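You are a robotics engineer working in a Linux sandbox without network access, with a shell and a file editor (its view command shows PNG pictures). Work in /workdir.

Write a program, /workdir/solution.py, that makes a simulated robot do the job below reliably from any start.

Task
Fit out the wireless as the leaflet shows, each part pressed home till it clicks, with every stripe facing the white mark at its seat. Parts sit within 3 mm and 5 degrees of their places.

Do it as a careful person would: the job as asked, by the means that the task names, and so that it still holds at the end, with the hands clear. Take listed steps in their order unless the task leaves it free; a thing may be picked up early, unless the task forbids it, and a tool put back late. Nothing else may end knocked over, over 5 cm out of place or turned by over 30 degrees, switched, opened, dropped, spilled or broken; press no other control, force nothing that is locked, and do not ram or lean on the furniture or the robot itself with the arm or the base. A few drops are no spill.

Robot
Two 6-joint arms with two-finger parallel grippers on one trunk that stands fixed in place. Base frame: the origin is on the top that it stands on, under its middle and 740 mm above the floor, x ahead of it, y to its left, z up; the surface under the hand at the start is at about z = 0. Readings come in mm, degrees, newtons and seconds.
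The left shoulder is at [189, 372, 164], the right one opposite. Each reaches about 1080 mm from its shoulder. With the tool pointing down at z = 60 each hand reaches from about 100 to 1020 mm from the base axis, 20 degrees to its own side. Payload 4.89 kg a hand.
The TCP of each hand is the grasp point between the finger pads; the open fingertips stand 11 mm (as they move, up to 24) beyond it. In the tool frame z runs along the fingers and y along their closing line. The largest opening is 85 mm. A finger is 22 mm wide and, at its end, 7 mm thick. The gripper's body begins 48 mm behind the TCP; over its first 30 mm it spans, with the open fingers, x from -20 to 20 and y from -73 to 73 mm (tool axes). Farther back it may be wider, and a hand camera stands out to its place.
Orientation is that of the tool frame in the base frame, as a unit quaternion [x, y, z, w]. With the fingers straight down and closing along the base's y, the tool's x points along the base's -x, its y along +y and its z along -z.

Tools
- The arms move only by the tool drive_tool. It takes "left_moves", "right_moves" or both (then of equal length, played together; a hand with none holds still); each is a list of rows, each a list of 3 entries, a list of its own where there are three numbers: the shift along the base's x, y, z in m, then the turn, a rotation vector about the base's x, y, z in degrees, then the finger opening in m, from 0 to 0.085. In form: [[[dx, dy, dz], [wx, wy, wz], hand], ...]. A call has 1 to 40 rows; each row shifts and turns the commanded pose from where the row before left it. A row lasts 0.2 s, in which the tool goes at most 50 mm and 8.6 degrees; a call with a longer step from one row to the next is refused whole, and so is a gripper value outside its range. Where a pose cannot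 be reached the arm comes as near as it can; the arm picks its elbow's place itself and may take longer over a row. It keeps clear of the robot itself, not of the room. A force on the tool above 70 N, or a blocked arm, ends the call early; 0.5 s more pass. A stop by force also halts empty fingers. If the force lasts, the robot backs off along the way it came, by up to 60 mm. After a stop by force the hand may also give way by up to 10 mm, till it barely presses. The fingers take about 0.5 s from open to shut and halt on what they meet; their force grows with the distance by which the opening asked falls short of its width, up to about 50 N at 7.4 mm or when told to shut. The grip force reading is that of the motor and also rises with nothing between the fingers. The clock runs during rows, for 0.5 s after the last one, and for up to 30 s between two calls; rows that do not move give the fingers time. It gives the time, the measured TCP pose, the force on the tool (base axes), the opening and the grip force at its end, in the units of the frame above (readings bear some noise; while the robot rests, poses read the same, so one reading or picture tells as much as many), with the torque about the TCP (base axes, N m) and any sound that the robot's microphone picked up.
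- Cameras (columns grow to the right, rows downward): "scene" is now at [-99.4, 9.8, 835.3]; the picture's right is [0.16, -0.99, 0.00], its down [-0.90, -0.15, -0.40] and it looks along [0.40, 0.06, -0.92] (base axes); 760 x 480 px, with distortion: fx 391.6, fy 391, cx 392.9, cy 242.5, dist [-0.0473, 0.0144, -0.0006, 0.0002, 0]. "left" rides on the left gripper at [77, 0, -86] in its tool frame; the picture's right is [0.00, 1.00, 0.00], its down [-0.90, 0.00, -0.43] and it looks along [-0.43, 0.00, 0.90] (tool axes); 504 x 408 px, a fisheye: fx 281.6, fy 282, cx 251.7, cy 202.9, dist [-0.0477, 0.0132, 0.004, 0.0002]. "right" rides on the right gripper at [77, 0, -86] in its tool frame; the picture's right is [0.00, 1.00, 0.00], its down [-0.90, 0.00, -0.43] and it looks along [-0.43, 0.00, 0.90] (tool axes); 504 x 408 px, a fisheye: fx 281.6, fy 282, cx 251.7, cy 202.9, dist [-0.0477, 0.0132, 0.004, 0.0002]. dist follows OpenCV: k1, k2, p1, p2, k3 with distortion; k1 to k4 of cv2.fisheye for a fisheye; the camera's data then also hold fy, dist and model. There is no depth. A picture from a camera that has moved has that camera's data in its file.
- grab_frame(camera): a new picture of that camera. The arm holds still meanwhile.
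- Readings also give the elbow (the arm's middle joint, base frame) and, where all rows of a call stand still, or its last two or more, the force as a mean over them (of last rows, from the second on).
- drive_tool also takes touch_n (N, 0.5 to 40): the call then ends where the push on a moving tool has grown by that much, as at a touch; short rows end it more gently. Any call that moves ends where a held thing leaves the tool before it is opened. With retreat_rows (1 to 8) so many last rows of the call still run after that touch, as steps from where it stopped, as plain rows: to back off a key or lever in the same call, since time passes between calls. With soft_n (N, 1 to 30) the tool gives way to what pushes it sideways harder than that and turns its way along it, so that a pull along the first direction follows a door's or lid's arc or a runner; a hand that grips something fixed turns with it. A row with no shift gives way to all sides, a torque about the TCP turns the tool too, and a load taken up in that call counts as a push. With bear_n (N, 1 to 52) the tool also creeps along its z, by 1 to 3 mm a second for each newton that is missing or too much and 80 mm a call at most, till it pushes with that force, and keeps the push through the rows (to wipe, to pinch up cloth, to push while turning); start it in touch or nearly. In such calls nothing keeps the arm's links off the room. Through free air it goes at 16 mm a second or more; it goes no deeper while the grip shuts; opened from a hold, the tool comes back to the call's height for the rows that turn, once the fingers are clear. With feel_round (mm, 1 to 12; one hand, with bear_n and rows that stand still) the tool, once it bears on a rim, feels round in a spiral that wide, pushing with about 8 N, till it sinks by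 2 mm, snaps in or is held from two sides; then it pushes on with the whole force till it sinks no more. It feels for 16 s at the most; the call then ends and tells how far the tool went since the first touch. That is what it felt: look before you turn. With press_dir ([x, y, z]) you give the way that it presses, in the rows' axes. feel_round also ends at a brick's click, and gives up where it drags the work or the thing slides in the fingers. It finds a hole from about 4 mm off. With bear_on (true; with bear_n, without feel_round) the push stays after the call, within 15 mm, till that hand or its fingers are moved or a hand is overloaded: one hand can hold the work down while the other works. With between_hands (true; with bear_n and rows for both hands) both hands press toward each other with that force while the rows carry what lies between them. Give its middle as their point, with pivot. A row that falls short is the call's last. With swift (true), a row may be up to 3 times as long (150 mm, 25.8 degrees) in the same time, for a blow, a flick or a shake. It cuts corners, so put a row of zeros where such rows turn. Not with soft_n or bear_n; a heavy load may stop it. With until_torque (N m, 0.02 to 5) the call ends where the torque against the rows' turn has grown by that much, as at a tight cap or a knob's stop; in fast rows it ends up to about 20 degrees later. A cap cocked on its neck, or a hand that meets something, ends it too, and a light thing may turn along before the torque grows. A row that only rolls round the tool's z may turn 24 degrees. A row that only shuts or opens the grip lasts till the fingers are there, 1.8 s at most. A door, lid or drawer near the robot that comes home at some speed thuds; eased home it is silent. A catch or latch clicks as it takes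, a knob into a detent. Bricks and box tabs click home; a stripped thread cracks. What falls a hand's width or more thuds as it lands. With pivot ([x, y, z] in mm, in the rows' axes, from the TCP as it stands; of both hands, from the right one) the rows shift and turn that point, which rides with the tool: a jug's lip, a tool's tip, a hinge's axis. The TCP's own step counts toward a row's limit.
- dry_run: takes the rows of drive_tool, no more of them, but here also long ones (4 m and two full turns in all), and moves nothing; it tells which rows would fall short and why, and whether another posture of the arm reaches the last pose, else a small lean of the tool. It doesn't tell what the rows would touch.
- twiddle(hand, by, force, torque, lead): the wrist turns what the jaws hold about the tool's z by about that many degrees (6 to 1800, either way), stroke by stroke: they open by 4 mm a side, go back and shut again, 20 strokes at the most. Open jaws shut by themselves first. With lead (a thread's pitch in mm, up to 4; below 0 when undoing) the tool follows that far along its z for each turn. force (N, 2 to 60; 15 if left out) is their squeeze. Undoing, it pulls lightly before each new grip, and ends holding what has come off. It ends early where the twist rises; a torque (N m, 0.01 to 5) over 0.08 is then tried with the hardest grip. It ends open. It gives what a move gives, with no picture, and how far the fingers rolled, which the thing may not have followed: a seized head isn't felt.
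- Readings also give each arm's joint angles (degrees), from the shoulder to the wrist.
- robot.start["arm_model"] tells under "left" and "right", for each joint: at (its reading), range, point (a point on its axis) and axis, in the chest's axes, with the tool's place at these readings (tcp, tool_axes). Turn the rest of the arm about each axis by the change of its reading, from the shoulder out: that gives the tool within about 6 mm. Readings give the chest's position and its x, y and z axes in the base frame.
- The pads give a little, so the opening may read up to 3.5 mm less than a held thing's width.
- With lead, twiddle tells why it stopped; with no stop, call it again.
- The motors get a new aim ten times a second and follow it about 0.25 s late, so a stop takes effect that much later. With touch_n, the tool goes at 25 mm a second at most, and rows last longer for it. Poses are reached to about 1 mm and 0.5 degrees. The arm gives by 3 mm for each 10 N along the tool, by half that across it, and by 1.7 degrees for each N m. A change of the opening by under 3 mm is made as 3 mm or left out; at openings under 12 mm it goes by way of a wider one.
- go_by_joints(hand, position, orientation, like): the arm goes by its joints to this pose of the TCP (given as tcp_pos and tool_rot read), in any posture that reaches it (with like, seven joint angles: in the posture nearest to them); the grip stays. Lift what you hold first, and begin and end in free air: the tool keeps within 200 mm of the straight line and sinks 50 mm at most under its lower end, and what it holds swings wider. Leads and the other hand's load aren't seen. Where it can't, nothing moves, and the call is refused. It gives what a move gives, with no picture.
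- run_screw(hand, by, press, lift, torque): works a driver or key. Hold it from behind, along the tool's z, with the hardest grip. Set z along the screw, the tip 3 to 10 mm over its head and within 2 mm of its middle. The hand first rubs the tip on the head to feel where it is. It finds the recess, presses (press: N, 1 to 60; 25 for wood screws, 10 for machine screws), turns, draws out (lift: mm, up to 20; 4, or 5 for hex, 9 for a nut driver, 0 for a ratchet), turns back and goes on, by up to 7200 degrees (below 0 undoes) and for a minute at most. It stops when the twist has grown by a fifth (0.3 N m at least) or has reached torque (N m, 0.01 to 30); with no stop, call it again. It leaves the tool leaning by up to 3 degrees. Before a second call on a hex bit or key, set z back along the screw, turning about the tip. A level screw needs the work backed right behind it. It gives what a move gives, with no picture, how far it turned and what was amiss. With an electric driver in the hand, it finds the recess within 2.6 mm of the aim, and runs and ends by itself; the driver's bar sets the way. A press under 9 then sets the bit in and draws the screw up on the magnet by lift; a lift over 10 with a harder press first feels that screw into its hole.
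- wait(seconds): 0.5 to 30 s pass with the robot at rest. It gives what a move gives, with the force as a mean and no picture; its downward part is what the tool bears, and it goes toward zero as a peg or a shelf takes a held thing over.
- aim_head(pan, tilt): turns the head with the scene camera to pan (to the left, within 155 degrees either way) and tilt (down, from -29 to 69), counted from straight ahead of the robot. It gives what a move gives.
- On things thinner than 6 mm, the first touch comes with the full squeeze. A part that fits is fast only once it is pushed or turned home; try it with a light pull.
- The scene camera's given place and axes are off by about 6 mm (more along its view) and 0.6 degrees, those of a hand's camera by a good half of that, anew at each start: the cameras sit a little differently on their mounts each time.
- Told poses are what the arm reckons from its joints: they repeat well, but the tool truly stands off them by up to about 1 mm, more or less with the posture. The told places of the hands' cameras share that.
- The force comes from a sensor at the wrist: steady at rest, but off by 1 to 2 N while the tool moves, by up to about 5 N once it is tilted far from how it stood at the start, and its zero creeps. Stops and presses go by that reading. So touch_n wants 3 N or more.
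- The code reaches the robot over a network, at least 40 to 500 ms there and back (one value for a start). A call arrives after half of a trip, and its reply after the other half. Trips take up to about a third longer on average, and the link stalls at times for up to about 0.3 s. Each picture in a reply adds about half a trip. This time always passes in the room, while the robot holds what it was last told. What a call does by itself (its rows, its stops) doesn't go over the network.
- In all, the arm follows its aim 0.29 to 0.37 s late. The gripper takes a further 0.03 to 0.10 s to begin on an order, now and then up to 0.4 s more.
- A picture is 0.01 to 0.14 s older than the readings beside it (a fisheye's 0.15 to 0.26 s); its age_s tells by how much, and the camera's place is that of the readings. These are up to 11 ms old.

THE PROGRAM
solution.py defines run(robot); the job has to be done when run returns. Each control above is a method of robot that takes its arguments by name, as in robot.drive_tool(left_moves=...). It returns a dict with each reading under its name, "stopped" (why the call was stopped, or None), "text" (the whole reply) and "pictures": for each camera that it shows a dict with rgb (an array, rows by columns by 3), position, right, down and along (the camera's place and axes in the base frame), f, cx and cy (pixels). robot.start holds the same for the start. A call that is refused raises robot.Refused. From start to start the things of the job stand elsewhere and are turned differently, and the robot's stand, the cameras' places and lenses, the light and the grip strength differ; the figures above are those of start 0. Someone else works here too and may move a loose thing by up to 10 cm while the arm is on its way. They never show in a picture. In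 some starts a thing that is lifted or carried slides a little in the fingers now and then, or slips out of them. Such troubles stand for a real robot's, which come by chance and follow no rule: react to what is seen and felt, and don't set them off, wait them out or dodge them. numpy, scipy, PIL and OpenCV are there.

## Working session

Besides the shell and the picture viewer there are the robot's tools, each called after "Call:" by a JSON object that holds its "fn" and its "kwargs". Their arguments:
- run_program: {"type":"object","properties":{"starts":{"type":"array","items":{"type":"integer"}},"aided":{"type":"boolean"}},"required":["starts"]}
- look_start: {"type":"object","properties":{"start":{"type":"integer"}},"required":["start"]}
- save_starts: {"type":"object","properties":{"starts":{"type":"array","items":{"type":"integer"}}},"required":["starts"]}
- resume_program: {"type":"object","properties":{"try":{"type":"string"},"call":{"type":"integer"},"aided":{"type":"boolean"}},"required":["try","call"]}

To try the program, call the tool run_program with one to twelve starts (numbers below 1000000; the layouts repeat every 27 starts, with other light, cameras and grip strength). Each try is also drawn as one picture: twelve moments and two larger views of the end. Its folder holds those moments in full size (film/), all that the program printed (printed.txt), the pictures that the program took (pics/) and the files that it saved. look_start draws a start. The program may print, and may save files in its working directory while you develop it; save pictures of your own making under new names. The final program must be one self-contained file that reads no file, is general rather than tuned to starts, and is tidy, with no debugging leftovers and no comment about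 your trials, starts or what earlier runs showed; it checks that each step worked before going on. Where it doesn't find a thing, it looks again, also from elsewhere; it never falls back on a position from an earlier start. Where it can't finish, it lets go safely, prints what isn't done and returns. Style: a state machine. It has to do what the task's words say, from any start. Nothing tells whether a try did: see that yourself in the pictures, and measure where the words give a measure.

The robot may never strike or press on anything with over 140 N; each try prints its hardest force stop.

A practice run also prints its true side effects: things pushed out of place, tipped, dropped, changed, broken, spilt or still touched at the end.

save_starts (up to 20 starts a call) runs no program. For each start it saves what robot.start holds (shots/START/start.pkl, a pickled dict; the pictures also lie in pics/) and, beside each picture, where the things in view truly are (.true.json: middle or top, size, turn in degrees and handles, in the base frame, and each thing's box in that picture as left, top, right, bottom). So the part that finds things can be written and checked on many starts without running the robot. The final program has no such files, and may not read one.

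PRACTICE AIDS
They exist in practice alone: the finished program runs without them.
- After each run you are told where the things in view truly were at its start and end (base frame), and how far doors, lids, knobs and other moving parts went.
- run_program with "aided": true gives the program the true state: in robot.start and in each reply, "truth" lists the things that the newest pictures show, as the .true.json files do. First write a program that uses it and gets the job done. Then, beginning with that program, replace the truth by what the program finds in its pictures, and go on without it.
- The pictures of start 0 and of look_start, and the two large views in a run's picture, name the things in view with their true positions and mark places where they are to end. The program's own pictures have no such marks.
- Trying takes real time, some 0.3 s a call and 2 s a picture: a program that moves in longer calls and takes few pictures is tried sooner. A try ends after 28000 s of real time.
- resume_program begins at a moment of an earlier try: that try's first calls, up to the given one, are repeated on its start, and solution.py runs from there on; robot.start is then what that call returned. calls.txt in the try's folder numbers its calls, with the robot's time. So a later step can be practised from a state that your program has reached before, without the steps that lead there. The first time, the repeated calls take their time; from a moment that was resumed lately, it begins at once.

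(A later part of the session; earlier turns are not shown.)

```bash
cd /workdir && cat src/h_parts.py src/ia_fallen.py
```

```text
# ---------------------------------------------------------------- the parts

BASE_RADIUS, BASE_LOW, BASE_HIGH, STRIPE_RADIUS = 15.0, 14.0, 34.0, 16.0
BASE = [(0, 4), (3, 4), (3, 10.5), (BASE_LOW, 10.5), (BASE_LOW, BASE_RADIUS), (BASE_HIGH, BASE_RADIUS)]
BASE_RIMS = [(BASE_LOW, BASE_RADIUS, -1), (BASE_HIGH, BASE_RADIUS, 0)]


@dataclass(eq=False)
class Kind:
    """A kind of part. Its frame stands at its foot, with z to its top and the stripe toward -y."""
    name: str
    colour: str
    outline: list  # height and radius, from the foot up
    rims: list  # height, radius and the way that the face beside it looks (0 for a change of colour)
    hold: float  # height of the TCP when it is held from above
    lean: float = 90.0  # of its axis above the level, as it rests on the bench
    striped: bool = True
    bore: float = 0.0  # radius of the opening in its foot
    side_lean: float = 0.0  # of a standing kind that has fallen on its side

    def __post_init__(self):
        self.heights, self.radii = np.array(self.outline, float).T
        self.length, self.radius = self.heights[-1], self.radii.max()
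        self.plugs, self.lies = self.outline[:len(BASE)] == BASE, self.lean < 45
        self.crown = self.heights[self.radii > 4.5][-1]  # where its body ends, below any cap

    def radius_at(self, height):
        return np.interp(height, self.heights + 1e-6 * np.arange(len(self.heights)), self.radii, 0, 0)

    def width_at(self, low, high):
        """Its greatest width between two heights."""
        return 2 * self.radius_at(np.linspace(low, high, 16)).max()

    def resting(self, x, y, yaw, slope=0.0):
        """Its pose on the bench, with its middle over x, y and its top (or its x) toward yaw and raised by slope."""
        if not self.lies and not slope:
            return upright([x, y, 0], yaw)
        lean = np.radians(self.lean + slope)
        axis = heading(yaw) * np.cos(lean) + Z * np.sin(lean)
        rise = np.max(self.radii * np.cos(lean) - (self.heights - self.length / 2) * np.sin(lean))
        return frame([x, y, rise], axis, np.cross(axis, heading(yaw + 90))) @ shift(-Z * self.length / 2)

    def middle(self, pose):
        return transform(pose, Z * self.length / 2)

    def end_for_end(self, pose):
        return pose @ shift(Z * self.length) @ turn(X * 180)

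    @cached_property
    def slabs(self):
        """Cylinders (low, high, radius) that hold it."""
        cuts = [0.0]
        for height in np.arange(1.0, self.length):
            if np.ptp(self.radius_at(np.arange(cuts[-1] + 0.5, height + 1))) > 3 and height - cuts[-1] > 3:
                cuts.append(height)
        cuts.append(self.length)
        return [(low, high, self.width_at(low + 0.5, high - 0.5) / 2) for low, high in zip(cuts, cuts[1:])]

    def solids(self, pose):
        return [cylinder(pose, *slab) for slab in self.slabs]

    def balls(self, pose):
        """Balls that fill it."""
        heights = np.linspace(min(12, self.length / 2), max(self.length - 12, self.length / 2), 6)
        radii = [self.width_at(height - 8, height + 8) / 2 + 1 for height in heights]
        return np.column_stack([transform(pose, heights[:, None] * Z), radii])

    @cached_property
    def skin(self):
        """Points all over it, as balls of no size."""
        heights = np.concatenate([self.heights, np.linspace(0, self.length, 8)])
        radii = np.concatenate([self.radii, self.radius_at(heights[-8:])])
        return np.concatenate([np.insert(ring(radius, 12), [2, 2], [z, 0], 1) for z, radius in zip(heights, radii)])

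    @cached_property
    def fillings(self):
        """Points well inside it, with the colours that they show in; clear glass has none."""
        def inside(low, high):
            heights = np.linspace(low, high, 4)
            return np.concatenate([np.insert(ring(0.65 * self.radius_at(z), 5), [2, 2], [z, 0], 1) for z in heights])

        base = [(inside(BASE_LOW + 4, BASE_HIGH - 6), "black")] * self.plugs
        return base + [(inside(BASE_HIGH + 8 if self.plugs else 4, self.crown - 6), self.colour)] * (self is not CLEAR)

    def cover(self, low, high, inset=2.5):
        """Points within its side view between two heights, counted from its middle."""
        points = patch((low + inset, high - inset), (-24, 24), 3)
        return points[np.abs(points[:, 1]) < self.radius_at(points[:, 0]) - inset] - [self.length / 2, 0]

    def flanks(self, low, high, beyond=5.0):
        heights = np.arange(low, high, 4)
        radii = self.radius_at(heights) + beyond
        return np.concatenate([np.stack([heights, side * radii], 1) for side in (-1, 1)]) - [self.length / 2, 0]

    @cached_property
    def pattern(self):
        """How it looks on a map."""
        if not self.lies:
            inside = np.concatenate([ring(share * self.radius, 12) for share in (0.3, 0.5, 0.8)])
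            around = np.concatenate([ring(self.radius + 5), ring(self.radius + 12)])
            mark = patch((0, 0), (-4, -13), 1.5) if self.striped else inside
            return [(inside, self.colour, 0.8 if self.striped else 0.5), (mark, DARK + " gold grey", 0.5),
                    (around, self.colour, -0.8)]
        low, half = BASE_HIGH if self.plugs else 0.0, self.length / 2
        around = np.concatenate([self.flanks(low + 2, self.crown), patch((self.crown + 5 - half,) * 2, (-10, 10))])
        if not self.plugs:
            around = np.concatenate([around, patch((-5 - half,) * 2, (-16, 16))])
            return [(self.cover(0, self.crown), self.colour, 1.0), (around, self.colour + " black", -0.6)]
        return [(self.cover(low, self.crown), self.colour, 0.6), (around, self.colour, -0.4),
                (self.cover(BASE_LOW, BASE_HIGH), "black", 0.4), (self.flanks(BASE_LOW, BASE_HIGH), "black", -0.15)]

    def edges(self, eye):
        """Points on the edges that an eye (in its frame) sees, and the way along the edge at each."""
        away, side = np.hypot(eye[0], eye[1]), bearing(eye)
        heights = np.arange(BASE_LOW + 2 if self.plugs else 2, self.crown - 1, 2.5)
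        radii = self.radius_at(heights)
        slopes = self.radius_at(heights + 0.5) - self.radius_at(heights - 0.5)
        cosines = (radii + slopes * (eye[2] - heights)) / away
        keep = (np.abs(cosines) < 0.9) & (np.abs(slopes) < 1.2)
        points, ways = [], []
        from_side = self.lies or away > 1.5 * abs(eye[2])
        for sign in (-1, 1) if from_side else ():
            out = heading(side + sign * np.degrees(np.arccos(cosines[keep])))
            points.append(out * radii[keep, None] + Z * heights[keep, None])
            ways.append(out * slopes[keep, None] + Z)
        for height, radius, facing in self.rims:
            out = heading(side + np.arange(0, 360, 10))
            near = (out @ eye - radius) / away
            seen = (near > 0) != (facing * (eye[2] - height) > 0)
            out = out[seen & ((np.abs(near) > 0.35) | (not from_side))]
            points.append(out * radius + Z * height)
            ways.append(np.cross(Z, out))
        if self.bore and eye[2] < -0.2 * away:
            out = heading(np.arange(0, 360, 10.0))
            points.append(out * self.bore)
            ways.append(np.cross(Z, out))
        return np.concatenate(points), np.concatenate(ways)


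def valve(name, colour, bulb, cap, hold, lean):
    top = bulb[-1][0]
    return Kind(name, colour, BASE + bulb + [(top, 3.3), (top + 7, 3.3)] * cap, BASE_RIMS, hold, lean)


def coil(name, colour):
    return Kind(name, colour, BASE + [(34, 14.2), (62, 14.2), (66, 13.5)], BASE_RIMS + [(66, 13.5, 1)], 67, -3)


RED = valve("red valve", "red", [(34, 14.7), (74, 14.7), (79, 13.2), (82, 10.3), (84, 5)], True, 80, -1)
GOLD = valve("gold valve", "gold", [(34, 14.7), (82, 14.7), (87, 13.2), (90, 10.3), (92, 5)], True, 88, -1)
GREY = valve("grey valve", PALE, [(34, 14.6), (66, 18.2), (73, 18.3), (78, 16.8), (84, 12.3), (87, 11.7),
                                  (96, 11.5), (98, 9), (99, 5)], True, 83, 3)
BLUE = valve("blue valve", "blue", [(34, 14.3), (66, 17.7), (76, 18.1), (80, 17), (86, 12), (89, 11.3),
                                    (99, 11.2), (102, 7)], False, 84, 3)
CLEAR = valve("clear valve", PALE, [(34, 14.3), (72, 19.3), (85, 19.6), (89, 18), (95, 13), (98, 12),
                                    (109, 11.8), (112, 7)], False, 92, 5)
GREEN, ORANGE = coil("green coil", "green"), coil("orange coil", "orange")
CAN = Kind("can", PALE, [(0, 22), (73, 22), (75, 21)], [(0, 22, -1), (0, 22, 0), (74.5, 21.5, 1), (74.5, 21.5, 0)],
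           75, 0, striped=False, bore=20.0)
SKIRT = 3.0
DIAL = Kind("dial", "cream", [(0, 24), (SKIRT, 24), (SKIRT, 14.6), (21, 14.6)],
            [(0, 24, -1), (SKIRT, 24, 1), (21, 14.6, 1)], 29, side_lean=-27.0)
KNOB = Kind("knob", "brown", [(0, 13), (18, 13)], [(0, 13, -1), (18, 13, 1)], 28, striped=False)

RESTING_SLACK = {True: (1.2, 6, 6, 8, 2), False: (5, 5, 0.2, 0.2, 0.2)}  # for lying and for standing parts


def fit_outline(kind, sightings, guess, slack, reach=3.0):
    """Fits the part's edges to views, each given with the pose of the frame that the part is fixed in.

    The slack is how far the guess may be off along its axes and about its x and y. Returns the pose in that
    frame and the share of the edge points that found an edge.
    """
    pivot = shift(Z * kind.length / 2)
    pose, moved, share = guess, np.zeros(5), 0.0
    offsets = np.linspace(-3, 3, 25)
    for blur in reach * np.geomspace(1, 0.01, 16):
        rows, targets, weights, hits = [], [], [], []
        for view, holder in sightings:
            place = holder @ pose
            points, ways = kind.edges(transform(inverse(place), view.eye))
            world = transform(place, points)
            pixels = view.project(world)
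            distance = np.linalg.norm(world - view.eye, axis=1)
            clear = view.camera.sees(pixels, 6) & (lookup(view.blocked, pixels, cv2.INTER_NEAREST) > distance + 20)
            if clear.sum() < 8:
                continue
            points, ways, world, pixels = points[clear], ways[clear], world[clear], pixels[clear]
            normals = unit(view.project(transform(place, points + 0.1 * ways)) - pixels)[:, ::-1] * [1, -1]
            pulls = np.stack([np.sum((view.project(world + axis) - pixels) * normals, 1) for axis in place[:3, :3].T], 1)
            twists = np.cross(points - pivot[:3, 3], pulls)[:, :2] * np.pi / 180
            spread = max(1.1, blur * view.camera.focal[0] / distance.mean())
            along = pixels[:, None] + normals[:, None] * (offsets * spread)[:, None]
            step = lookup(view.colours, along + 0.75 * normals[:, None]) - lookup(view.colours, along - 0.75 * normals[:, None])
            strength = np.sum(step ** 2, 2)
            votes = (strength / (1 + strength / 2500)) ** 1.5 * np.exp(-offsets ** 2 / 2) + 1e-3
            rows.append(np.concatenate([pulls, twists], 1))
            targets.append(votes @ offsets * spread / votes.sum(1) * 1.4)
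            middle = strength[:, 9:16].max(1)
            weights.append(middle / (middle + 120) / spread ** 2)
            hits.append((middle > 60) & (middle > 0.7 * strength[:, 4:21].max(1)))
        if not rows:
            return guess, 0.0
        rows, targets, weights = np.concatenate(rows), np.concatenate(targets), np.concatenate(weights)
        prior = 4 / np.square(slack)
        change = np.linalg.solve(rows.T * weights @ rows + np.diag(prior), rows.T * weights @ targets - prior * moved)
        moved += change
        pose = pose @ pivot @ shift(change[:3]) @ turn([*change[3:], 0]) @ inverse(pivot)
        share = np.concatenate(hits).mean()
    return pose, share


def colour_fits(kind, sightings, poses):
    """For each of the poses, the share of the part's inside that shows in its colours."""
    fits, counts = np.zeros((2, len(poses)))
    for view, holder in sightings:
        for points, colours in kind.fillings:
            points = place_balls(holder @ poses, points)[..., :3]
            pixels = view.project(points)
            shown = view.shows(points, pixels)
            fits += np.sum(lookup(view.layer(colours), pixels) * shown, 1)
            counts += shown.sum(1)
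    return fits / np.maximum(counts, 12)


def bore_shows(sightings, pose):
    """1 if a foot that faces a view has a shaft's dark hole in its middle, -1 if it has none; else 0."""
    view, foot = min(((view, holder @ pose) for view, holder in sightings),
                     key=lambda each: unit(each[0].eye - each[1][:3, 3]) @ each[1][:3, 2])
    if unit(view.eye - foot[:3, 3]) @ foot[:3, 2] > -0.3:
        return 0
    middle, around = (lookup(view.grey, view.project(transform(foot, np.insert(points, 2, 0, 1))))
                      for points in (patch((-2, 2), (-2, 2), 1), ring(7)))
    return 1 if middle.min() < np.median(around) - 0.3 else -1


def fit_and_score(kind, sightings, guess, slack):
    """How plainly the sightings show the part near the guess, and its pose."""
    pose, share = fit_outline(kind, sightings, guess, slack, reach=4.0)
    if kind.plugs:
        return 0.7 * share + 0.3 * colour_fits(kind, sightings, pose[None])[0], pose
    return share + (0 if kind.lies else 0.15 * bore_shows(sightings, pose)), pose


def best_fit(kind, sightings, guesses, slack):
    """The best score and pose from the first of the guesses, which is favoured, and the likeliest others."""
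    guesses = np.array(guesses)
    others = guesses[1:][np.argsort(-colour_fits(kind, sightings, guesses)[1:])[:10]]
    fits = [fit_and_score(kind, sightings, guess, slack) for guess in [guesses[0], *others]]
    return max([fits[0]] + [(score - 0.03, pose) for score, pose in fits[1:]], key=lambda fit: fit[0])


def fit_resting(kind, views, guess):
    """The pose of a part on the bench, from a guess that may be some way off along its axis."""
    sightings = [(view, np.eye(4)) for view in views]
    fits = [fit_outline(kind, sightings, guess @ shift(Z * along), RESTING_SLACK[kind.lies])
            for along in ((0, -6, 6) if kind.lies else (0,))]
    return max(fits, key=lambda fit: fit[1])


def mouth_darkness(view, pose):
    """How much darker than the wood a can's foot end looks."""
    disc = np.column_stack([np.concatenate([ring(8, 8), ring(14, 12)]), np.zeros(20)])
    return -np.median(lookup(view.tones, view.project(transform(pose, disc)))[:, 0])


def shows_anode(view, pose):
    """Whether a pale valve is darker along its middle than at its flanks, as only the clear one is."""
    middle = transform(pose, np.arange(56, 78, 2.0)[:, None] * Z)
    side = unit(np.cross(view.eye - pose[:3, 3], pose[:3, 2]))
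    core, flanks = (np.median(lookup(view.tones, view.project(middle + np.multiply.outer(offsets, side)[:, None]))[..., 0])
                    for offsets in ([-2, 0, 2], [-13, -10, 10, 13]))
    return core - flanks < -0.07


def shade_round(view, pose, angles):
    """The brightness of a base at these angles round its axis."""
    points = heading(angles) * STRIPE_RADIUS + np.arange(17.0, 31.5, 1.5)[:, None, None] * Z
    return np.median(lookup(view.grey, view.project(transform(pose, points))), 0)


def stripe_in(shades):
    """The index at which a stripe stands out most from shades taken a degree apart, and by how much it does."""
    core, flank = np.convolve(shades, np.ones(11) / 11, "same"), np.convolve(shades, np.ones(5) / 5, "same")
    contrast = core[15:-15] - np.maximum(flank[2:-28], flank[28:-2])
    best = 15 + contrast.argmax()
    near = np.arange(best - 13, best + 14)
    weights = np.clip(shades[near] - core[best] + 0.7 * contrast.max(), 0, 0.5 * abs(contrast.max())) + 1e-9
    return near @ weights / weights.sum(), contrast.max()


def dial_turned(view, pose):
    """The dial's pose, turned so that its -y lies along the black stripe; and how plainly that shows."""
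    stripe = np.array([[0, -r, 21.3] for r in np.arange(1.5, 13.0)] + [[0, -r, 4.0] for r in np.arange(17, 23.0)])

    def contrast(yaws, offsets, inside, outside):
        across = np.add.outer(offsets, [-outside, -inside, inside, outside])
        local = stripe + across[..., None, None] * X
        points = transform(pose, np.einsum("aij,bcdj->abcdi", spins(yaws)[:, :3, :3], local))
        a, b, c, d = np.moveaxis(lookup(view.grey, view.project(points)), 2, 0)
        return np.sqrt(np.maximum(a - b, 0) * np.maximum(d - c, 0)).mean(2).max(1)

    yaws = np.arange(0, 360, 4.0)
    plain = contrast(yaws, np.array([-1.0, 0, 1]), 0.8, 3.2)
    yaws = yaws[plain.argmax()] + np.arange(-14, 14.1, 0.5)
    fine = contrast(yaws, np.arange(-2, 2.1, 0.1), 1.1, 2.1)
    best = np.average(yaws, weights=np.maximum(fine - 0.9 * fine.max(), 1e-9))
    return pose @ turn(Z * best), plain.max()


# ---------------------------------------------------------------- parts that have fallen

LEVELS = (0.0, RACK_TOP, PLATE, SOCKET_TOP)  # on which they may come to rest


def colour_spots(kind, views, area, things):
    """Points in space, off the things, where the views agree on the part's colour; the likeliest first."""
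    cells = np.array([grid(np.arange(*area[:2], 7.0), np.arange(*area[2:], 7.0), z) for z in range(10, 91, 10)])
    likely, seen = np.zeros((2, *cells.shape[:3]), np.float32)
    for view in views:
        near = np.linalg.norm(cells - view.eye, axis=3) < 1.6 * view.eye[2]
        pixels = view.project(cells[near])
        shown = view.shows(cells[near], pixels)
        likely[near] += shown * lookup(view.layer(kind.fillings[-1][1]), pixels)
        seen[near] += shown
    likely = np.array([cv2.blur(level, (3, 3)) - cv2.blur(level, (17, 17)) for level in likely / np.maximum(seen, 2)])
    points = cells.reshape(-1, 3)[np.argsort(-likely, axis=None)[:min(4000, np.sum(likely > 0.15))]]
    points = points[solid_gap(np.insert(points, 3, 0, 1)[:, None], things) > 6]
    while len(points):
        yield points[0]
        points = points[np.linalg.norm(points[:, :2] - points[0, :2], axis=1) > 40]


@lru_cache(1)
def stances(kind):
    """The ways in which a fallen part may rest on a level, or lean on something, round the origin."""
    slopes = (0, -12, 12, -25, 25) if kind.lies else (kind.side_lean - 90,)
    poses = [kind.resting(0, 0, yaw, slope) for slope in slopes for yaw in range(0, 360, 15)]
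    poses = [shift(pose[:3, 2] * [along, along, 0]) @ pose for pose in poses
             for along in (np.arange(-0.4, 0.41, 0.1) * kind.length if kind.lies else [0])]
    return np.array(poses + [kind.resting(0, 0, 0, lean - kind.lean) for lean in (90, -90)])


def fit_fallen(kind, views, spot, solids):
    """How plainly the views show the part at this spot, resting in any way on the solids; and its pose."""
    views = best_views(views, spot[None], 3)
    sightings = [(view, WORLD) for view in views]
    guesses = np.concatenate([shift([*spot[:2], level]) @ stances(kind) for level in LEVELS])
    guesses = guesses[np.argsort(-colour_fits(kind, sightings, guesses))[:600]]
    guesses = guesses[np.abs(solid_gap(place_balls(guesses, kind.skin), solids)) < 7]
    if not len(guesses):
        return 0.0, shift(spot)
    guesses = guesses[:27] if not kind.lies else unlike(kind, guesses, 14)
    fits = [fit_and_score(kind, sightings, guess, (5, 5, 6, 7, 7)) for guess in guesses]
    fits = [(score - 0.02 * max(abs(solid_gap(place_balls(pose, kind.skin), solids)[0]) - 3, 0), pose) for score, pose in fits]
    return max(fits, key=lambda fit: fit[0])


def unlike(kind, poses, count):
    """The first of the poses, less those that lie nearly like one before them."""
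    ends, chosen = place_balls(poses, np.array([[0, 0, 0, 0], [0, 0, kind.length, 0]])), []
    for i in range(len(poses)):
        if len(chosen) < count and np.all(np.linalg.norm(ends[chosen] - ends[i], axis=2).max(1) > 14):
            chosen.append(i)
    return poses[chosen]
```

```bash
cd /workdir && cat src/i_bench.py src/j_grips.py
```

```text
# ---------------------------------------------------------------- the bench

WHOLE_BENCH, WITHIN_REACH = (-45, 790, -900, 900), (-45, 700, -900, 900)
WORLD = np.eye(4)
RACK_TOP = 22.0


def rack(count):
    """A rack with so many holes; its frame stands at one of the middle ones."""
    holes = (np.arange(count) - 1) * 60.0
    inside, rims, spare = (np.concatenate([ring(radius, 6, (x, 0)) for x in xs]) for radius, xs in
                           ((6, holes), (15, holes), (4, [holes[0] - 60, holes[-1] + 60])))
    top = border(count * 30 - 8, 20) + [holes.mean(), 0]
    return Fixture([(inside, DARK, 1.0), (rims, DARK, -0.8), (spare, DARK, -0.2), (top, "rack", 0.2), (top, WOODEN, 0.1)],
                   RACK_TOP, np.arange(0, 180, 4.0),
                   lambda pose: [box(pose, [holes.mean(), 0, RACK_TOP / 2], [count * 60 - 5, 50, RACK_TOP])])


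def leaflet_solids(pose):
    board = pose @ shift([0, -96, 0]) @ turn(X * -27)
    return [box(board, [0, 48, 150], [424, 100, 300]), box(pose, [0, 0, 0], [424, 196, 12])]


@dataclass(eq=False)
class Fixture:
    """A thing on the bench that is to be left alone."""
    pattern: list
    height: float  # at which it is mapped
    yaws: np.ndarray
    solids: callable


LEAFLET = Fixture([(patch((-200, 200), (-90, -50), 13), PALE + " black", 0.3),
                   (patch((-205, 205), (-93, -93), 10), PALE, 0.5), (patch((-205, 205), (-108, -102), 6), PALE, -0.5),
                   (np.concatenate([patch((x, x), (-92, -72)) for x in (-204, 204)]), PALE, 0.3),
                   (np.concatenate([patch((x, x), (-92, -72)) for x in (-222, 222)]), WOODEN, 0.3)],
                  2.0, np.arange(-130, -49, 4.0), leaflet_solids)
COFFER = Fixture([(patch((-62, 62), (-37, 37), 12), "red brown", 1.0), (border(80, 55), "red", -0.6)],
                 55.0, np.arange(0, 180, 10.0), lambda pose: [box(pose, [0, 0, 35], [160, 110, 70])])
RACKS = [rack(4), rack(3)]
FIXTURES = [[LEAFLET], [COFFER], RACKS]


def case_solids(pose):
    return ([box(pose, [0, 0, PLATE / 2], [318, 188, PLATE])]
            + [cylinder(pose @ shift([x, y, 0]), PLATE, SOCKET_TOP, 19) for x, y in SOCKETS]
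            + [cylinder(pose @ shift([x, y, 0]), PLATE, 66, 5) for x, y in SHAFTS])


@dataclass(eq=False)
class Part:
    kind: Kind
    pose: np.ndarray = None  # where it was last seen to rest; None while it is held or lost
    score: float = 0.0  # how plainly it was seen there
    seat: np.ndarray = None  # its pose in the case's frame, once it is seated
    mouth_known: bool = False  # whether the foot of a can's pose is surely its open end

    @property
    def middle(self):
        return self.kind.middle(self.pose)

    @property
    def mouth_unknown(self):
        return self.kind is CAN and not self.mouth_known

    def distance(self, point):
        return 150.0 if self.pose is None else np.linalg.norm(self.middle - point)

    def seen_at(self, pose, score):
        self.mouth_known &= self.distance(self.kind.middle(pose)) < 25
        turned = self.mouth_known and pose[:3, 2] @ self.pose[:3, 2] < 0
        self.pose, self.score = self.kind.end_for_end(pose) if turned else pose, score


class Bench:
    """What is known of the bench and the things on it."""

    def __init__(self):
        self.right, self.left, self.back = -540.0, 540.0, 680.0
        self.unexplored = [box(WORLD, [670, 0, 135], [400, 3000, 270]), box(WORLD, [0, 0, 0], [3000, 3000, 140])]
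        self.case, self.fixtures, self.parts, self.beyond = None, {}, [], []

    def make_room_for(self, balls):
        """Widens the room so that it holds these balls, which are known to stand free."""
        low, high = bounds(balls)
        self.right, self.left = min(self.right, low[1] - 16), max(self.left, high[1] + 16)
        self.back = max(self.back, high[0] + 16)

    def tall_things(self):
        """The boxes that may hide a part."""
        case = [] if self.case is None else case_solids(self.case)[:1]
        return case + [thing.solids(pose)[0] for thing, pose in self.fixtures.items() if thing not in RACKS]

    def things(self, but=()):
        solids = [] if self.case is None else case_solids(self.case)
        for thing, pose in self.fixtures.items():
            solids += thing.solids(pose)
        for part in self.parts:
            pose = part.pose if part.seat is None else self.case @ part.seat
            if pose is not None and part not in but:
                solids += part.kind.solids(pose)
        return solids

    def walls(self):
        size = [4000, 4000, 4000]
        return [box(WORLD, centre, size) for centre in ([0, 0, -2000], [0, self.right - 2000, 0],
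                                                        [0, self.left + 2000, 0], [self.back + 2000, 0, 0])]

    def solids(self, but=()):
        return self.walls() + self.unexplored + self.things(but)

    def find_edges(self, chart):
        """Widens the room to the sides as far as the chart shows the wooden top."""
        front = (chart.cells[0, :, 0] > 150) & (chart.cells[0, :, 0] < 520)
        seen = chart.seen[:, front].sum(1)
        wooden = chart.layer("wood rack")[:, front].sum(1) / np.maximum(seen, 1)
        gain = np.cumsum(np.where(seen > 10, wooden - 0.45, -0.2))
        ys = chart.cells[:, 0, 1]
        right, left = ys[np.argmin(np.where(ys < 0, gain, np.inf))], ys[np.argmax(np.where(ys > 0, gain, -np.inf))]
        self.right, self.left = min(self.right, right + 10), max(self.left, left - 10)
        self.beyond = [box(WORLD, [0, y, 0], [4000, 2000, 1000]) for y in (right - 985, left + 985)]

    def find_fixtures(self, views, things):
        """Finds the things in their order; the racks, which look alike, in the order that fits both best."""
        self.fixtures = {}
        for alike in things:
            chart = Map(views, alike[0].height, WHOLE_BENCH, 4, self.tall_things())
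            if alike == [LEAFLET]:
                self.find_edges(chart)
            else:
                chart.erase(self.things() + self.beyond, 1.0)
            tries = [list(locate(copy.deepcopy(chart), order)) for order in itertools.permutations(alike)]
            self.fixtures.update((thing, pose) for _, thing, pose in max(tries, key=lambda found: sum(each[0] for each in found)))

    def find_parts(self, views, area, wanted, blank=()):
        """Sets the poses of those of the wanted parts that the views show, the plainest first, and returns them."""
        chart = Map(views, 18.0, area, 2.5, self.tall_things())
        chart.erase(self.things(but=wanted) + column("left") + column("right") + MAST + self.beyond + list(blank))
        wanted, found = list(wanted), []

        def look_for(kind):
            hints = [part.pose for part in wanted if part.kind is kind and part.pose is not None]
            return search(kind, chart, views, hints)

        best = {kind: look_for(kind) for kind in {part.kind for part in wanted}}
        while wanted:
            kind = max(best, key=lambda kind: best[kind][0] * (1.0 if kind.lies else 0.6))
            score, pose = best.pop(kind)
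            part = min((part for part in wanted if part.kind is kind), key=lambda part: part.distance(kind.middle(pose)))
            wanted.remove(part)
            if score > (0.7 if part.distance(kind.middle(pose)) < 25 or part.pose is None else 0.95):
                part.seen_at(pose, score)
                found.append(part)
                chart.erase([cylinder(pose, 0, kind.length, kind.radius)], 3.0)
            for other in {part.kind for part in wanted}:
                if other is kind or np.linalg.norm(other.middle(best[other][1]) - kind.middle(pose)) < 75:
                    best[other] = look_for(other)
        return found

    def loose_parts(self):
        return [part for part in self.parts if part.seat is None]

    def find_parts_near(self, view, point, reach=150.0, blank=()):
        wanted = [part for part in self.loose_parts() if part.distance(point) <= reach]
        wanted = [part for part in wanted if part.pose is None or part.distance(point) < 5 or view.shows(part.middle)]
        area = (point[0] - reach, min(point[0] + reach, WITHIN_REACH[1]), point[1] - reach, point[1] + reach)
        return self.find_parts([view], area, wanted, blank)


def locate(chart, things):
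    """The score, the thing and its pose for each of the things that the chart shows; each is then erased from it."""
    for thing in things:
        score, (x, y, yaw) = chart.best(thing.pattern, 8 if thing in RACKS else 12, thing.yaws)
        if score > 0.5:
            pose = upright([x, y, 0], yaw)
            chart.erase(thing.solids(pose), 1.0)
            yield score, thing, pose


def search(kind, chart, views, hints):
    """The best score for this kind of part, by its colours and its outline, and the pose that has it.

    The hints are poses at which such a part was seen before.
    """
    def judge(guess, trust, colour_score=None):
        near = best_views(views, transform(guess, [0 * Z, Z * kind.length]), 2)
        pose, share = fit_resting(kind, near, guess)
        if colour_score is None:
            place = [*kind.middle(pose)[:2], bearing(pose[:3, 2 if kind.lies else 0])]
            colour_score = chart.scores(kind.pattern, np.array([place]))[0]
        score = colour_score + trust * share * (colour_score > 0.15)
        if kind in (GREY, CLEAR) and shows_anode(near[0], pose) != (kind is CLEAR):
            score -= 0.5
        if kind is KNOB:
            score -= 1 - share  # a rack's hole has its colour, but not its outline
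        if kind is DIAL:
            pose, contrast = dial_turned(near[0], pose)
            score += min(contrast, 0.4) - 0.15
        return score, pose

    yaws = np.arange(0, 360, 12.0) if kind.lies or kind.striped else np.array([0, 15.0])
    fits, tried = [judge(hint, 0.8) for hint in hints], []
    while len(tried) < 3:
        score, place = chart.best(kind.pattern, 7, yaws, but=tried)
        fits.append(judge(kind.resting(*place), 0.5, score) if score > 0.3 else (score, kind.resting(*place)))
        tried.append(place)
        if score + 0.4 < max(fit[0] for fit in fits) or score < 0.45:
            break
    return max(fits, key=lambda fit: fit[0])


def best_views(views, points, count):
    """The views that show the points best: from near by and from above."""
    def flaw(view):
        sight = view.eye - points.mean(0)
        return np.linalg.norm(sight) + 4 * angle_between(sight, Z) + 1000 * np.mean(~view.shows(points))

    return sorted(views, key=flaw)[:count]


# ---------------------------------------------------------------- choosing grips and places

APPROACH = 70.0  # the straight way along the fingers to a grip
RELEASE = 8.0  # how much the fingers open to let a seated part go


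@dataclass
class Grip:
    """A way to hold a part: the tool's pose in the part's frame, and the hand's opening on the way there."""
    tool: np.ndarray
    width: float
    opening: float
    cost: float = 0.0


def cross_grip(kind, height, side, flip=False, pitch=0.0, depth=10.0):
    """The fingers come from this side of the part and reach past its axis by depth."""
    width = kind.width_at(height - 10, height + 10)
    tool = frame(Z * height, -heading(side), Z if flip else -Z) @ turn(Y * pitch) @ shift(Z * (depth - fingertip(width)))
    return Grip(tool, width, width + 22, 4 * flip + 0.25 * abs(pitch) + 1.6 * (10 - depth))


def top_grip(kind, roll, pitch=0.0):
    """The fingers come from the part's top; a pitch turns the hand about the middle of what they hold."""
    width = kind.width_at(kind.hold - 22, kind.hold + 12)
    tool = frame(Z * (kind.hold - 16), -Z, heading(roll)) @ turn(Y * pitch) @ shift(-Z * (16 + 0.15 * abs(pitch)))
    return Grip(tool, width, width + 20, 0.8 * abs(pitch))


def foot_height(kind):
    """Where a part is best held crosswise."""
    return 23.0 if kind.plugs else 17.0


@lru_cache(3)
def pick_grips(kind, top_free, balanced=False):
    """The grips for a part that rests on the bench; with top_free, those that leave its top to the other hand.

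    They favour its foot; without top_free, or if balanced, its middle.
    """
    if kind.lies:
        best, grips = foot_height(kind) if top_free and not balanced else kind.length / 2, []
        for height in np.arange(foot_height(kind) - 6, kind.hold - 36, 6) if top_free else np.arange(15, kind.hold - 4, 8):
            for side, *rest in itertools.product((0, -12, 12, -24, 24), (False, True), (0, -15, 15, -30, 30, -45, 45), (10, 5)):
                grips.append(cross_grip(kind, height, side, *rest))
                grips[-1].cost += 0.4 * abs(side) + (0.6 if top_free else 0.15) * abs(height - best)
    else:
        grips = [top_grip(kind, roll, pitch) for roll in range(0, 360, 10) for pitch in (0, -12, 12, -24, 24, -36, 36)]
    spares = [(22, 0, 0), (12, 0, 4), (12, -3, 6), (12, 3, 6), (6, 0, 10)]  # opening beyond the width, offset, cost
    return [Grip(grip.tool @ shift(Y * aside), grip.width, grip.width + spare, grip.cost + cost)
            for grip in grips for spare, aside, cost in spares]


def plan_pick(arms, bench, part, grips, useful=None, least_gap=2.0, favoured=None):
    """The arm and the grip that take a resting part best, or None; useful(arm, grip) may rule some out."""
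    tools = part.pose @ np.array([grip.tool for grip in grips])
    solids = bench.solids(but=[part])
    floor, others, own = solids[:1], solids[1:], part.kind.solids(part.pose)
    options = [(arm, arm.reach(tools, APPROACH)) for arm in arms]
    costs = [grip.cost - 4 * (grip is favoured) for grip in grips]
    costs = np.concatenate([arm.travel_cost(q) / 100 + costs for arm, q in options])
    order = np.argsort(costs)[:np.isfinite(costs).sum()]
    best_cost, best = np.inf, None
    for first in range(0, len(order), 200):
        batch = order[first:first + 200]
        if costs[batch[0]] > best_cost:
            break
        chosen = batch % len(grips)
        opened, shut = (np.array([hand_balls(getattr(grips[i], name)) for i in chosen]) for name in ("opening", "width"))
        for balls in (opened, shut):
            balls[..., :3] = balls[..., :3] @ tools[chosen, :3, :3].transpose(0, 2, 1) + tools[chosen, None, :3, 3]
        gap = np.minimum(solid_gap(opened, others, 12.0), solid_gap(opened, own, 12.0) + 4)
        good = (gap > least_gap) & (solid_gap(shut, floor) > 1.5)
        total = np.where(good, costs[batch] + 0.5 * np.maximum(9 - gap, 0) ** 2, np.inf)
        for k in np.argsort(total):
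            if total[k] >= best_cost:
                break
            (arm, _), grip = options[batch[k] // len(grips)], grips[chosen[k]]
            way = arm.reach(tools[chosen[k]] @ np.array([shift(-Z * back) for back in (0, 12, 30, APPROACH)]))
            if arm.fits(way, solids, min(least_gap, 1.0), hand_balls(grip.opening)).all() and (not useful or useful(arm, grip)):
                best_cost, best = total[k], (arm, grip)
    return best


def seat_costs(arm, bench, tools, width, hover):
    """The cost of each of the tool poses over a seat; infinite where the arm can't come down to it from the hover."""
    solids, hand = bench.solids(), hand_balls(width + RELEASE)
    q = [arm.reach(shift(Z * height) @ tools) for height in (0, hover / 3, hover)]
    good = np.abs(q[0] - q[2]).max(1) < 60
    for postures in q:
        good[good] = ~np.isnan(postures[good, 0])
        if good.any():
            good[good] = arm.fits(postures[good], solids, 2.0, hand)
    costs = np.full(len(tools), np.inf)
    if good.any():
        gap = solid_gap(place_balls(tools[good], hand), solids, 15.0)
        costs[good] = arm.travel_cost(q[2][good]) + 60 * (15 - gap)
    return costs


def meeting_poses(bench, upper):
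    """Poses in mid-air for a part whose top leans toward the upper arm, and what speaks against each."""
    places = np.array(list(itertools.product((230, 310, 390), range(-300, 301, 100), (120, 180, 250))), float)
    places = places[solid_gap(np.insert(places, 3, 0, 1)[:, None], bench.solids(), 99.0) > 65]
    axes = np.concatenate([-leaning(lean, upper.side * np.array([50, 70, 90, 115, 140])) for lean in (30, 45, 60)])
    turns = (np.array([frame(0 * Z, axis) for axis in axes])[:, None] @ spins(range(0, 360, 20))).reshape(-1, 4, 4)
    poses = np.tile(turns, (len(places), 1, 1))
    poses[:, :3, 3] = np.repeat(places, len(turns), 0)
    over_case = case_solids(bench.case)[0].distance(poses[:, :3, 3] * [1, 1, 0]) < 50
    return poses, 2 * poses[:, 2, 3] + 500 * over_case + 5 * np.abs(angle_between(poses[:, :3, 2], Z) - 45)


def plan_pass(giver, bench, held, grips, upper):
    """Ways to pass a part on: its pose in mid-air and the taker's grip, the best first."""
    taker, solids = giver.other, bench.solids()
    giving = place_balls(inverse(held), np.concatenate([hand_balls(giver.width), hand_balls(giver.width + 22)]))
    backs = np.array([shift(-Z * back) for back in (0, 20, 45)])
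    gaps = np.array([ball_gap(place_balls(grip.tool @ backs, hand_balls(grip.opening)), giving).min() for grip in grips])
    grips = [(grip, 30 * grip.cost + 60 * max(12 - gap, 0)) for grip, gap in zip(grips, gaps) if gap > 3]
    if not grips:
        return
    poses, costs = meeting_poses(bench, upper)
    tools = poses @ inverse(held)
    q = giver.reach(tools, APPROACH)
    keep = ~np.isnan(q[:, 0]) & (tools[:, 2, 2] < -0.4)
    poses, q, costs = poses[keep], q[keep], costs[keep] + giver.travel_cost(q[keep])
    taking = np.concatenate([taker.reach(poses @ grip.tool, APPROACH) for grip, _ in grips])
    total = np.concatenate([np.where((poses @ grip.tool)[:, 2, 2] < -0.4, costs + cost, np.inf) for grip, cost in grips])
    total += taker.travel_cost(taking)
    hand, apart = hand_balls(grips[0][0].opening), ARMS_GAP + max(giver.caution, taker.caution)

    def test(batch):
        gives, takes = q[batch % len(q)], taking[batch]
        good = giver.fits(gives, solids, TRANSIT_GAP) & taker.fits(takes, solids, TRANSIT_GAP, hand)
        if good.any():
            a, b = giver.balls(gives[good]), taker.balls(takes[good], hand)
            backed = [arm.reach(tool_poses(arm.hand, at[good]) @ shift(-Z * APPROACH)) for arm, at in ((giver, gives), (taker, takes))]
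            good[good] = ((np.minimum(ball_gap(a[:, :ALL_LINKS], b), ball_gap(a, b[:, :ALL_LINKS])) > apart)
                          & giver.fits(backed[0], solids, 15) & taker.fits(backed[1], solids, 15, hand))
        return good

    for i in in_order(total, test, 4000):
        yield poses[i % len(q)], grips[i // len(q)][0]


def plan_resting(arm, bench, kind, held):
    """Poses on free wood where the arm can lay a part down, the best first; if need be it touches with one end."""
    places = grid(np.arange(200, 481, 35), np.arange(-450, 451, 35), 20).reshape(-1, 3)
    solids = bench.solids()
    room = solid_gap(np.insert(places, 3, 0, 1)[:, None], solids[1:] + column("left") + column("right"), 110.0)
    places = places[np.argsort(0.05 * np.abs(places[:, 1]) - room)[:12]]
    hand, turns = hand_balls(arm.width + 16), spins(range(0, 360, 6) if kind.lies else [0])
    for slope in (0, -12, 12, -24, 24, -36, 36) if kind.lies else (0,):
        poses = np.array([kind.resting(x, y, yaw, slope) for x, y, _ in places for yaw in range(0, 360, 30)])
        poses = poses @ turns[np.argmin((poses[0] @ turns @ inverse(held))[:, 2, 2])]
        tools = poses @ inverse(held)
        q = arm.reach(tools, APPROACH)
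        gaps = solid_gap(place_balls(tools, np.concatenate([hand, arm.load])), solids[1:], 50.0)
        q[gaps < 10] = np.nan
        yield from (poses[i] for i in in_order(arm.travel_cost(q) - 40 * gaps, lambda batch: arm.fits(q[batch], solids, 1.0, hand)))
```

```bash
cd /workdir && cat src/e_motion.py
```

```text
# ---------------------------------------------------------------- moving

class Trouble(Exception):
    """A step did not work out."""


class Lost(Trouble):
    """A part is not where it was thought to be."""


class Shifted(Trouble):
    """A part does not sit in the hand as it was thought to."""


class NoWay(Trouble):
    """No free way leads to a pose; nothing has been run into."""


NO_BALLS = np.zeros((0, 4))
TRANSIT_GAP, ARMS_GAP = 25.0, 32.0
GIVE = 0.43  # mm that an arm gives for each newton of a downward push
HARDEST_PUSH = 52.0
CRAMPED = np.array([10, 10, 10, 10, 25, 6])  # degrees from the limits
SHOULDER_GAP = 6.0
PARKED = np.array([[j1, j2, j3, j2 + j3, 90.0, 0.0] for j1 in range(-80, 101, 20)
                   for j2 in (-25, -10, 5, 20) for j3 in (30, 50, 70, 90, 105) if 10 < j2 + j3 < 95])


class Arm:
    """What is known of one arm: its readings, the opening it was told and what it holds."""

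    def __init__(self, hand, start):
        self.hand, self.other = hand, None
        self.read(start)
        self.opening, self.load = FULLY_OPEN, NO_BALLS
        self.shunned = []  # postures to which no way was found
        self.caution = 0.0  # added to the margins once the arm has fallen short
        self.stop = JOINT_LOW[0]  # how far the first joint can swing outward once all parts are seated
        self.camera = Camera(start["pictures"][hand], self.pose)
        self.side = 1 if hand == "left" else -1

    def read(self, reply):
        self.pose = shift(reply[self.hand + "_tcp_pos"])
        self.pose[:3, :3] = Rotation.from_quat(reply[self.hand + "_tool_rot"]).as_matrix()
        self.q = np.delete(np.array(reply[self.hand + "_joint angles"], float), 2)
        self.width = float(np.clip(reply[self.hand + "_width"], 0, FULLY_OPEN))
        self.force = np.array(reply[self.hand + "_wrist_force"], float)
        self.torque = np.array(reply[self.hand + "_torque"], float)

    @property
    def roll(self):
        """How far the last joint is turned about the tool's z."""
        return -self.side * self.q[5]

    def tool_balls(self):
        return np.concatenate([hand_balls(self.width), self.load])

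    def balls(self, q=None, tool=None):
        """The links and the hand with its load, as they stand or at each row of q."""
        poses = self.pose if q is None else tool_poses(self.hand, q)
        tool = place_balls(poses, self.tool_balls() if tool is None else tool)
        return np.concatenate([link_balls(self.hand, self.q if q is None else q), tool], 1)

    def spare_room(self, balls, solids):
        """Room beyond the margins that the links need to all else, and the hand to the robot's body."""
        links, tool = balls[:, :ALL_LINKS], balls[:, ALL_LINKS:]
        own = column(self.hand)
        to_robot = np.min([ball_gap(tool, links[:, :NEAR_LINKS]) - 25,
                           ball_gap(links[:, FAR_LINKS + 3:], links[:, :NEAR_LINKS - 3]) - 25,
                           solid_gap(links[:, FAR_LINKS:], own) - 28, solid_gap(tool, own) - 21,
                           solid_gap(balls, column(self.other.hand) + MAST) - 22], 0)
        return np.min([to_robot - self.caution, solid_gap(links[:, 3:], solids) - 15,
                       solid_gap(links[:, 2:3], solids) - SHOULDER_GAP], 0)

    def find_stop(self, solids):
        """Notes how far outward the shoulder can swing before it meets one of the solids."""
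        q = np.outer(np.arange(JOINT_LOW[0], 30), np.eye(6)[0])
        barred = solid_gap(link_balls(self.hand, q)[:, 2:3], solids) < SHOULDER_GAP + 2
        self.stop = q[barred, 0].max(initial=JOINT_LOW[0])

    def travel_cost(self, q):
        """The length of the way to each posture, with extras for those near the joints' limits or past the stop."""
        cramped = np.maximum(CRAMPED - np.minimum(q - JOINT_LOW, JOINT_HIGH - q), 0).sum(-1)
        return np.linalg.norm((q - self.q) * JOINT_TRAVEL, axis=-1) + 25 * cramped + 2e4 * (q[..., 0] < self.stop)

    def reach(self, poses, back=0.0):
        """Joint angles for the poses; NaN unless the hand can also draw back from them by so much."""
        q = joint_angles(self.hand, poses)
        if back:
            q[~(np.abs(joint_angles(self.hand, poses @ shift(-Z * back)) - q).max(1) < 60)] = np.nan
        for posture in self.shunned:
            q[np.abs(q - posture)[:, :5].max(1) < 12] = np.nan
        return q

    def fits(self, q, solids, gap, tool=None):
        """Whether the arm has room at each posture, with this gap round its hand."""
        balls = self.balls(q, tool)
        roomy = (self.spare_room(balls, solids) > 0) & (solid_gap(balls[:, ALL_LINKS:], solids) > gap)
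        return roomy & ~np.isnan(q[:, 0])


def in_order(costs, test, most=1500):
    """The indices that pass the test, the cheapest first; the test is given them in batches."""
    order = np.argsort(costs)[:min(most, np.isfinite(costs).sum())]
    for first in range(0, len(order), 40):
        batch = order[first:first + 40]
        yield from batch[test(batch)]


def joint_line(a, b, step):
    count = max(1, int(np.ceil(np.linalg.norm((b - a) * JOINT_TRAVEL) / step)))
    return a + np.arange(1, count + 1)[:, None] / count * (b - a)


def pose_line(a, b, step=45.0):
    move, rotvec = difference(a, b)
    return between(a, b, max(1, int(np.ceil(max(np.linalg.norm(move) / step, np.linalg.norm(rotvec) / 8)))))


def as_rows(start, poses):
    """Steps (shift, turn) that lead through the poses, each as long as a row may be."""
    steps, last = [], start
    for pose, following in zip(poses, list(poses[1:]) + [None]):
        if following is not None:
            move, rotvec = difference(last, following)
            if np.linalg.norm(move) < 45 and np.linalg.norm(rotvec) < 8:
                continue
        for part in pose_line(last, pose):
            steps.append(difference(last, part))
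            last = part
    return steps


class Body:
    """The two arms: reads them, plans their ways past the things on the bench, and drives them."""

    def __init__(self, robot, bench):
        self.robot, self.bench = robot, bench
        self.left, self.right = self.arms = [Arm(hand, robot.start) for hand in HANDS]
        self.left.other, self.right.other = self.right, self.left
        self.rng = np.random.default_rng(0)
        self.stopped, self.heard = None, ""

    def run_rows(self, arm, steps, rest=2, **options):
        """Plays the steps, then rests. Returns whether they ran to their end."""
        steps = list(steps) + [(np.zeros(3), np.zeros(3))] * rest
        rows = [[(move / 1000).tolist(), rotvec.tolist(), arm.opening / 1000] for move, rotvec in steps]
        for first in range(0, len(rows), 40):
            reply = self.robot.drive_tool(**{arm.hand + "_moves": rows[first:first + 40]}, **options)
            for each in self.arms:
                each.read(reply)
            self.stopped = reply["stopped"]
            self.heard += str(reply.get("heard") or "")
            for each in self.arms:
                if len(each.load) and each.width < 8:
                    each.load = NO_BALLS
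                    raise Trouble(f"a part slipped out of the {each.hand} hand")
            if self.stopped:
                return False
        return True

    def clicked(self):
        return "snap" in self.heard or "click" in self.heard

    def follow(self, arm, poses, rest=2, **options):
        """Drives through the poses; anything that keeps the hand from the last is trouble."""
        if not self.run_rows(arm, as_rows(arm.pose, poses), rest, **options):
            raise Trouble(f"the {arm.hand} arm was stopped: {self.stopped}")
        move, rotvec = difference(arm.pose, poses[-1])
        if np.linalg.norm(move) > 8 or np.linalg.norm(rotvec) > 4:
            arm.caution = min(arm.caution + 8, 24)
            raise NoWay(f"the {arm.hand} arm fell short")

    def glide(self, arm, goal, rest=2, **options):
        self.follow(arm, pose_line(arm.pose, goal), rest, **options)

    def settle(self, arm, goal):
        """Takes out what is left of the way to a pose."""
        move, rotvec = difference(arm.pose, goal)
        if np.linalg.norm(move) > 0.4 or np.linalg.norm(rotvec) > 0.25:
            self.glide(arm, goal)

    def feel(self, arm, goal, force):
        """Goes slowly toward a pose. Returns whether a touch ended the way."""
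        return not self.run_rows(arm, as_rows(arm.pose, pose_line(arm.pose, goal, 20)), touch_n=force)

    def push_home(self, arm, free, most_way):
        """Pushes down harder and harder, yielding sideways, till a click. Free is the force read in free air.

        Returns whether it clicked; it gives up once the hand has sunk by most_way, or at the hardest push.
        """
        top = arm.pose[2, 3]
        while not self.clicked() and arm.force[2] - free[2] < HARDEST_PUSH and top - arm.pose[2, 3] < most_way:
            step = np.append(np.clip(0.05 * (arm.force - free)[:2], -0.4, 0.4), -2.0)
            if not self.run_rows(arm, [(step, np.zeros(3))] * 2, rest=1):
                break
            print('  push', round(arm.pose[2, 3] - top, 1), arm.force, self.heard)  # DEV
        self.ease_off(arm, free)
        return self.clicked()

    def ease_off(self, arm, free):
        """Raises the hand till it no longer pushes down."""
        self.run_rows(arm, [(Z * (GIVE * max(arm.force[2] - free[2], 0) + 0.4), np.zeros(3))], rest=2)

    def swivel(self, arm, axis, angle, step=4.0, **options):
        """Turns the hand about the upright through a point. Returns whether it got all the way."""
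        turns = spins(np.linspace(0, angle, int(np.ceil(abs(angle) / step)) + 1))
        poses = shift(axis) @ turns @ shift(-axis) @ arm.pose
        return self.run_rows(arm, [difference(a, b) for a, b in zip(poses, poses[1:])], **options)

    def roll(self, arm, angle):
        """Rolls the hand to this angle of its last joint."""
        by = angle - arm.roll
        count = int(np.ceil(abs(by) / 20))
        if count and not self.run_rows(arm, [(np.zeros(3), arm.pose[:3, 2] * by / count)] * count, 3):
            raise Trouble(f"the {arm.hand} hand was stopped: {self.stopped}")

    def set_opening(self, arm, opening):
        opening = float(np.clip(opening, 0, FULLY_OPEN))
        if abs(opening - arm.opening) > 0.5:
            arm.opening = opening
            self.run_rows(arm, [], rest=3)

    def look(self, arm):
        picture = self.robot.grab_frame(camera=arm.hand)["pictures"][arm.hand]
        return View(arm.camera, picture, np.concatenate([each.balls(tool=hand_balls(each.width))[0] for each in self.arms]))

    def route(self, arm, goal, mind_other):
        """Joint angles along a free way to the goal's, or None. The margins are less only near a tight end."""
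        solids, tool, other = self.bench.solids(), arm.tool_balls(), arm.other.balls()

        def gaps(q):
            balls = arm.balls(q, tool)
            return np.stack([arm.spare_room(balls, solids), solid_gap(balls[:, ALL_LINKS:], solids),
                             ball_gap(balls, other) if mind_other else np.full(len(q), 60.0)], 1)

        ends = np.array([arm.q, goal])
        at_ends, margins = gaps(ends) - 2, [0.0, TRANSIT_GAP, ARMS_GAP + arm.caution]
        for widening in (0.08, 0.0):
            def free(q):
                away = np.linalg.norm((q[:, None] - ends) * JOINT_TRAVEL, axis=2, keepdims=True)
                return np.all(gaps(q) >= np.minimum(margins, (at_ends + widening * away).min(1)), 1)

            way = self.find_way(arm, goal, free)
            if way is not None:
                return way
        return None

    def find_way(self, arm, goal, free):
        """The straight way by the joints, or else the shortest detour, whose postures are all free; or None."""
        direct = joint_line(arm.q, goal, 30)
        if free(direct).all():
            return direct
        nodes = self.waypoints(arm, goal)
        nodes = np.concatenate([[arm.q, goal], nodes[free(nodes)]])
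        lengths = np.linalg.norm((nodes[:, None] - nodes) * JOINT_TRAVEL, axis=2) + 60
        lengths[0, 1] = lengths[1, 0] = np.inf
        passed = set()
        for _ in range(120):
            before = dijkstra(lengths, indices=1, return_predecessors=True)[1]
            if before[0] < 0:
                break
            chain = [0]
            while chain[-1] != 1:
                chain.append(before[chain[-1]])
            for a, b in zip(chain, chain[1:]):
                if (a, b) not in passed:
                    if not free(joint_line(nodes[a], nodes[b], 30)).all():
                        lengths[a, b] = lengths[b, a] = np.inf
                        break
                    passed.add((a, b))
            else:
                return np.concatenate([joint_line(nodes[a], nodes[b], 30) for a, b in zip(chain, chain[1:])])
        return None

    def waypoints(self, arm, goal):
        """Postures that a detour may pass: the ends and the way between them, raised and scattered."""
        shares = np.concatenate([[0, 0, 0, 1, 1, 1], self.rng.uniform(0, 1, 60)])[:, None]
        q = arm.q + shares * (goal - arm.q)
        q[6:] += self.rng.normal(0, 1, (60, 6)) * [12, 8, 8, 10, 8, 15]
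        poses = tool_poses(arm.hand, q)
        poses[:, 2, 3] += np.concatenate([[50, 120, 220] * 2, self.rng.uniform(0, 220, 60)])
        q = joint_angles(arm.hand, poses)
        return q[~np.isnan(q[:, 0])]

    def go_along(self, arm, way, last, rest):
        fine = np.concatenate([joint_line(a, b, 8) for a, b in zip([arm.q, *way], way)])
        poses = tool_poses(arm.hand, fine)
        poses[-1] = poses[-1] if last is None else last
        self.follow(arm, poses, rest)

    def make_way(self, arm, balls):
        """Parks the arm clear of the balls (n x k x 4), unless it is clear of them already."""
        balls = balls[::max(1, len(balls) // 12)][None, :, :].reshape(1, -1, 4)
        if ball_gap(arm.balls(), balls, 80.0)[0] >= 48 + arm.other.caution:
            return
        parked = PARKED.copy()
        parked[:, 5] = arm.q[5]
        parked = parked[arm.fits(parked, self.bench.solids(), TRANSIT_GAP)]
        places = arm.balls(parked)
        gap = np.minimum(ball_gap(places, balls, 80.0), ball_gap(places, arm.other.balls(), 80.0))
        cost = np.where(gap > ARMS_GAP, arm.travel_cost(parked) - 30 * gap, np.inf)
        for best in np.argsort(cost)[:3]:
            way = self.route(arm, parked[best], True) if np.isfinite(cost[best]) else None
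            if way is not None:
                return self.go_along(arm, way, None, 1)

    def travel(self, arm, goal, rest=2, keep_other=False, then=None):
        """Goes to a pose by a free way. The other arm makes way, also for the poses in then, unless it is kept."""
        q = joint_angles(arm.hand, goal)[0]
        way = None if np.isnan(q[0]) else self.route(arm, q, keep_other)
        if way is not None and not keep_other:
            swept = arm.balls(way)
            later = [] if then is None else [arm.balls(joint_angles(arm.hand, then))]
            self.make_way(arm.other, np.concatenate([swept[::-1]] + later))
            gaps = ball_gap(swept, arm.other.balls())
            if gaps.min() < ARMS_GAP + arm.caution:
                way = self.route(arm, q, True) if gaps[-1] > TRANSIT_GAP else None
        if way is None:
            arm.shunned += [] if keep_other else [q]
            raise NoWay(f"no free way for the {arm.hand} arm")
        self.go_along(arm, way, goal, rest)

    def travel_to_any(self, goals, **options):
        """Goes to the first of the goals (arm, pose) to which there is a way, and returns that arm."""
        for arm, pose in itertools.islice(goals, 6):
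            try:
                self.travel(arm, pose, **options)
                return arm
            except NoWay:
                continue
        raise NoWay("no place to go to can be reached")

    def viewpoints(self, arms, target, distances, sights, costs=0.0, holder=None, held=None):
        """Arms and poses that show the target along one of the sights, the handiest first.

        The costs go with the sights. The arm keeps clear of the balls in holder and held, the sight of the former.
        """
        yaws, solids = np.arange(0, 360, 24), self.bench.solids()
        costs = np.tile(np.repeat(np.broadcast_to(costs, len(sights)), len(yaws)), len(distances))

        def options(arm):
            poses = arm.camera.aims(target, distances, sights, yaws)
            q, eyes = arm.reach(poses), (poses @ arm.camera.mount)[:, :3, 3]

            def test(batch):
                balls, out = arm.balls(q[batch]), eyes[batch] - target
                sight = beads(target + 45 * unit(out), target + 0.7 * out, 6, 14)
                good = arm.fits(q[batch], solids, TRANSIT_GAP - 5) & (ball_gap(sight, balls[:, :ALL_LINKS]) > 10)
                good &= solid_gap(sight, column("left") + column("right") + MAST + self.bench.tall_things()) > 0
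                if holder is not None:
                    good &= ball_gap(balls, np.concatenate([holder, held])[None]) > ARMS_GAP + arm.caution
                    good &= ball_gap(sight, holder[None]) > 0
                return good

            total = arm.travel_cost(q) + costs
            return ((total[i], arm.hand, i, arm, poses[i]) for i in in_order(total, test))

        return (option[-2:] for option in heapq.merge(*map(options, arms)))
```

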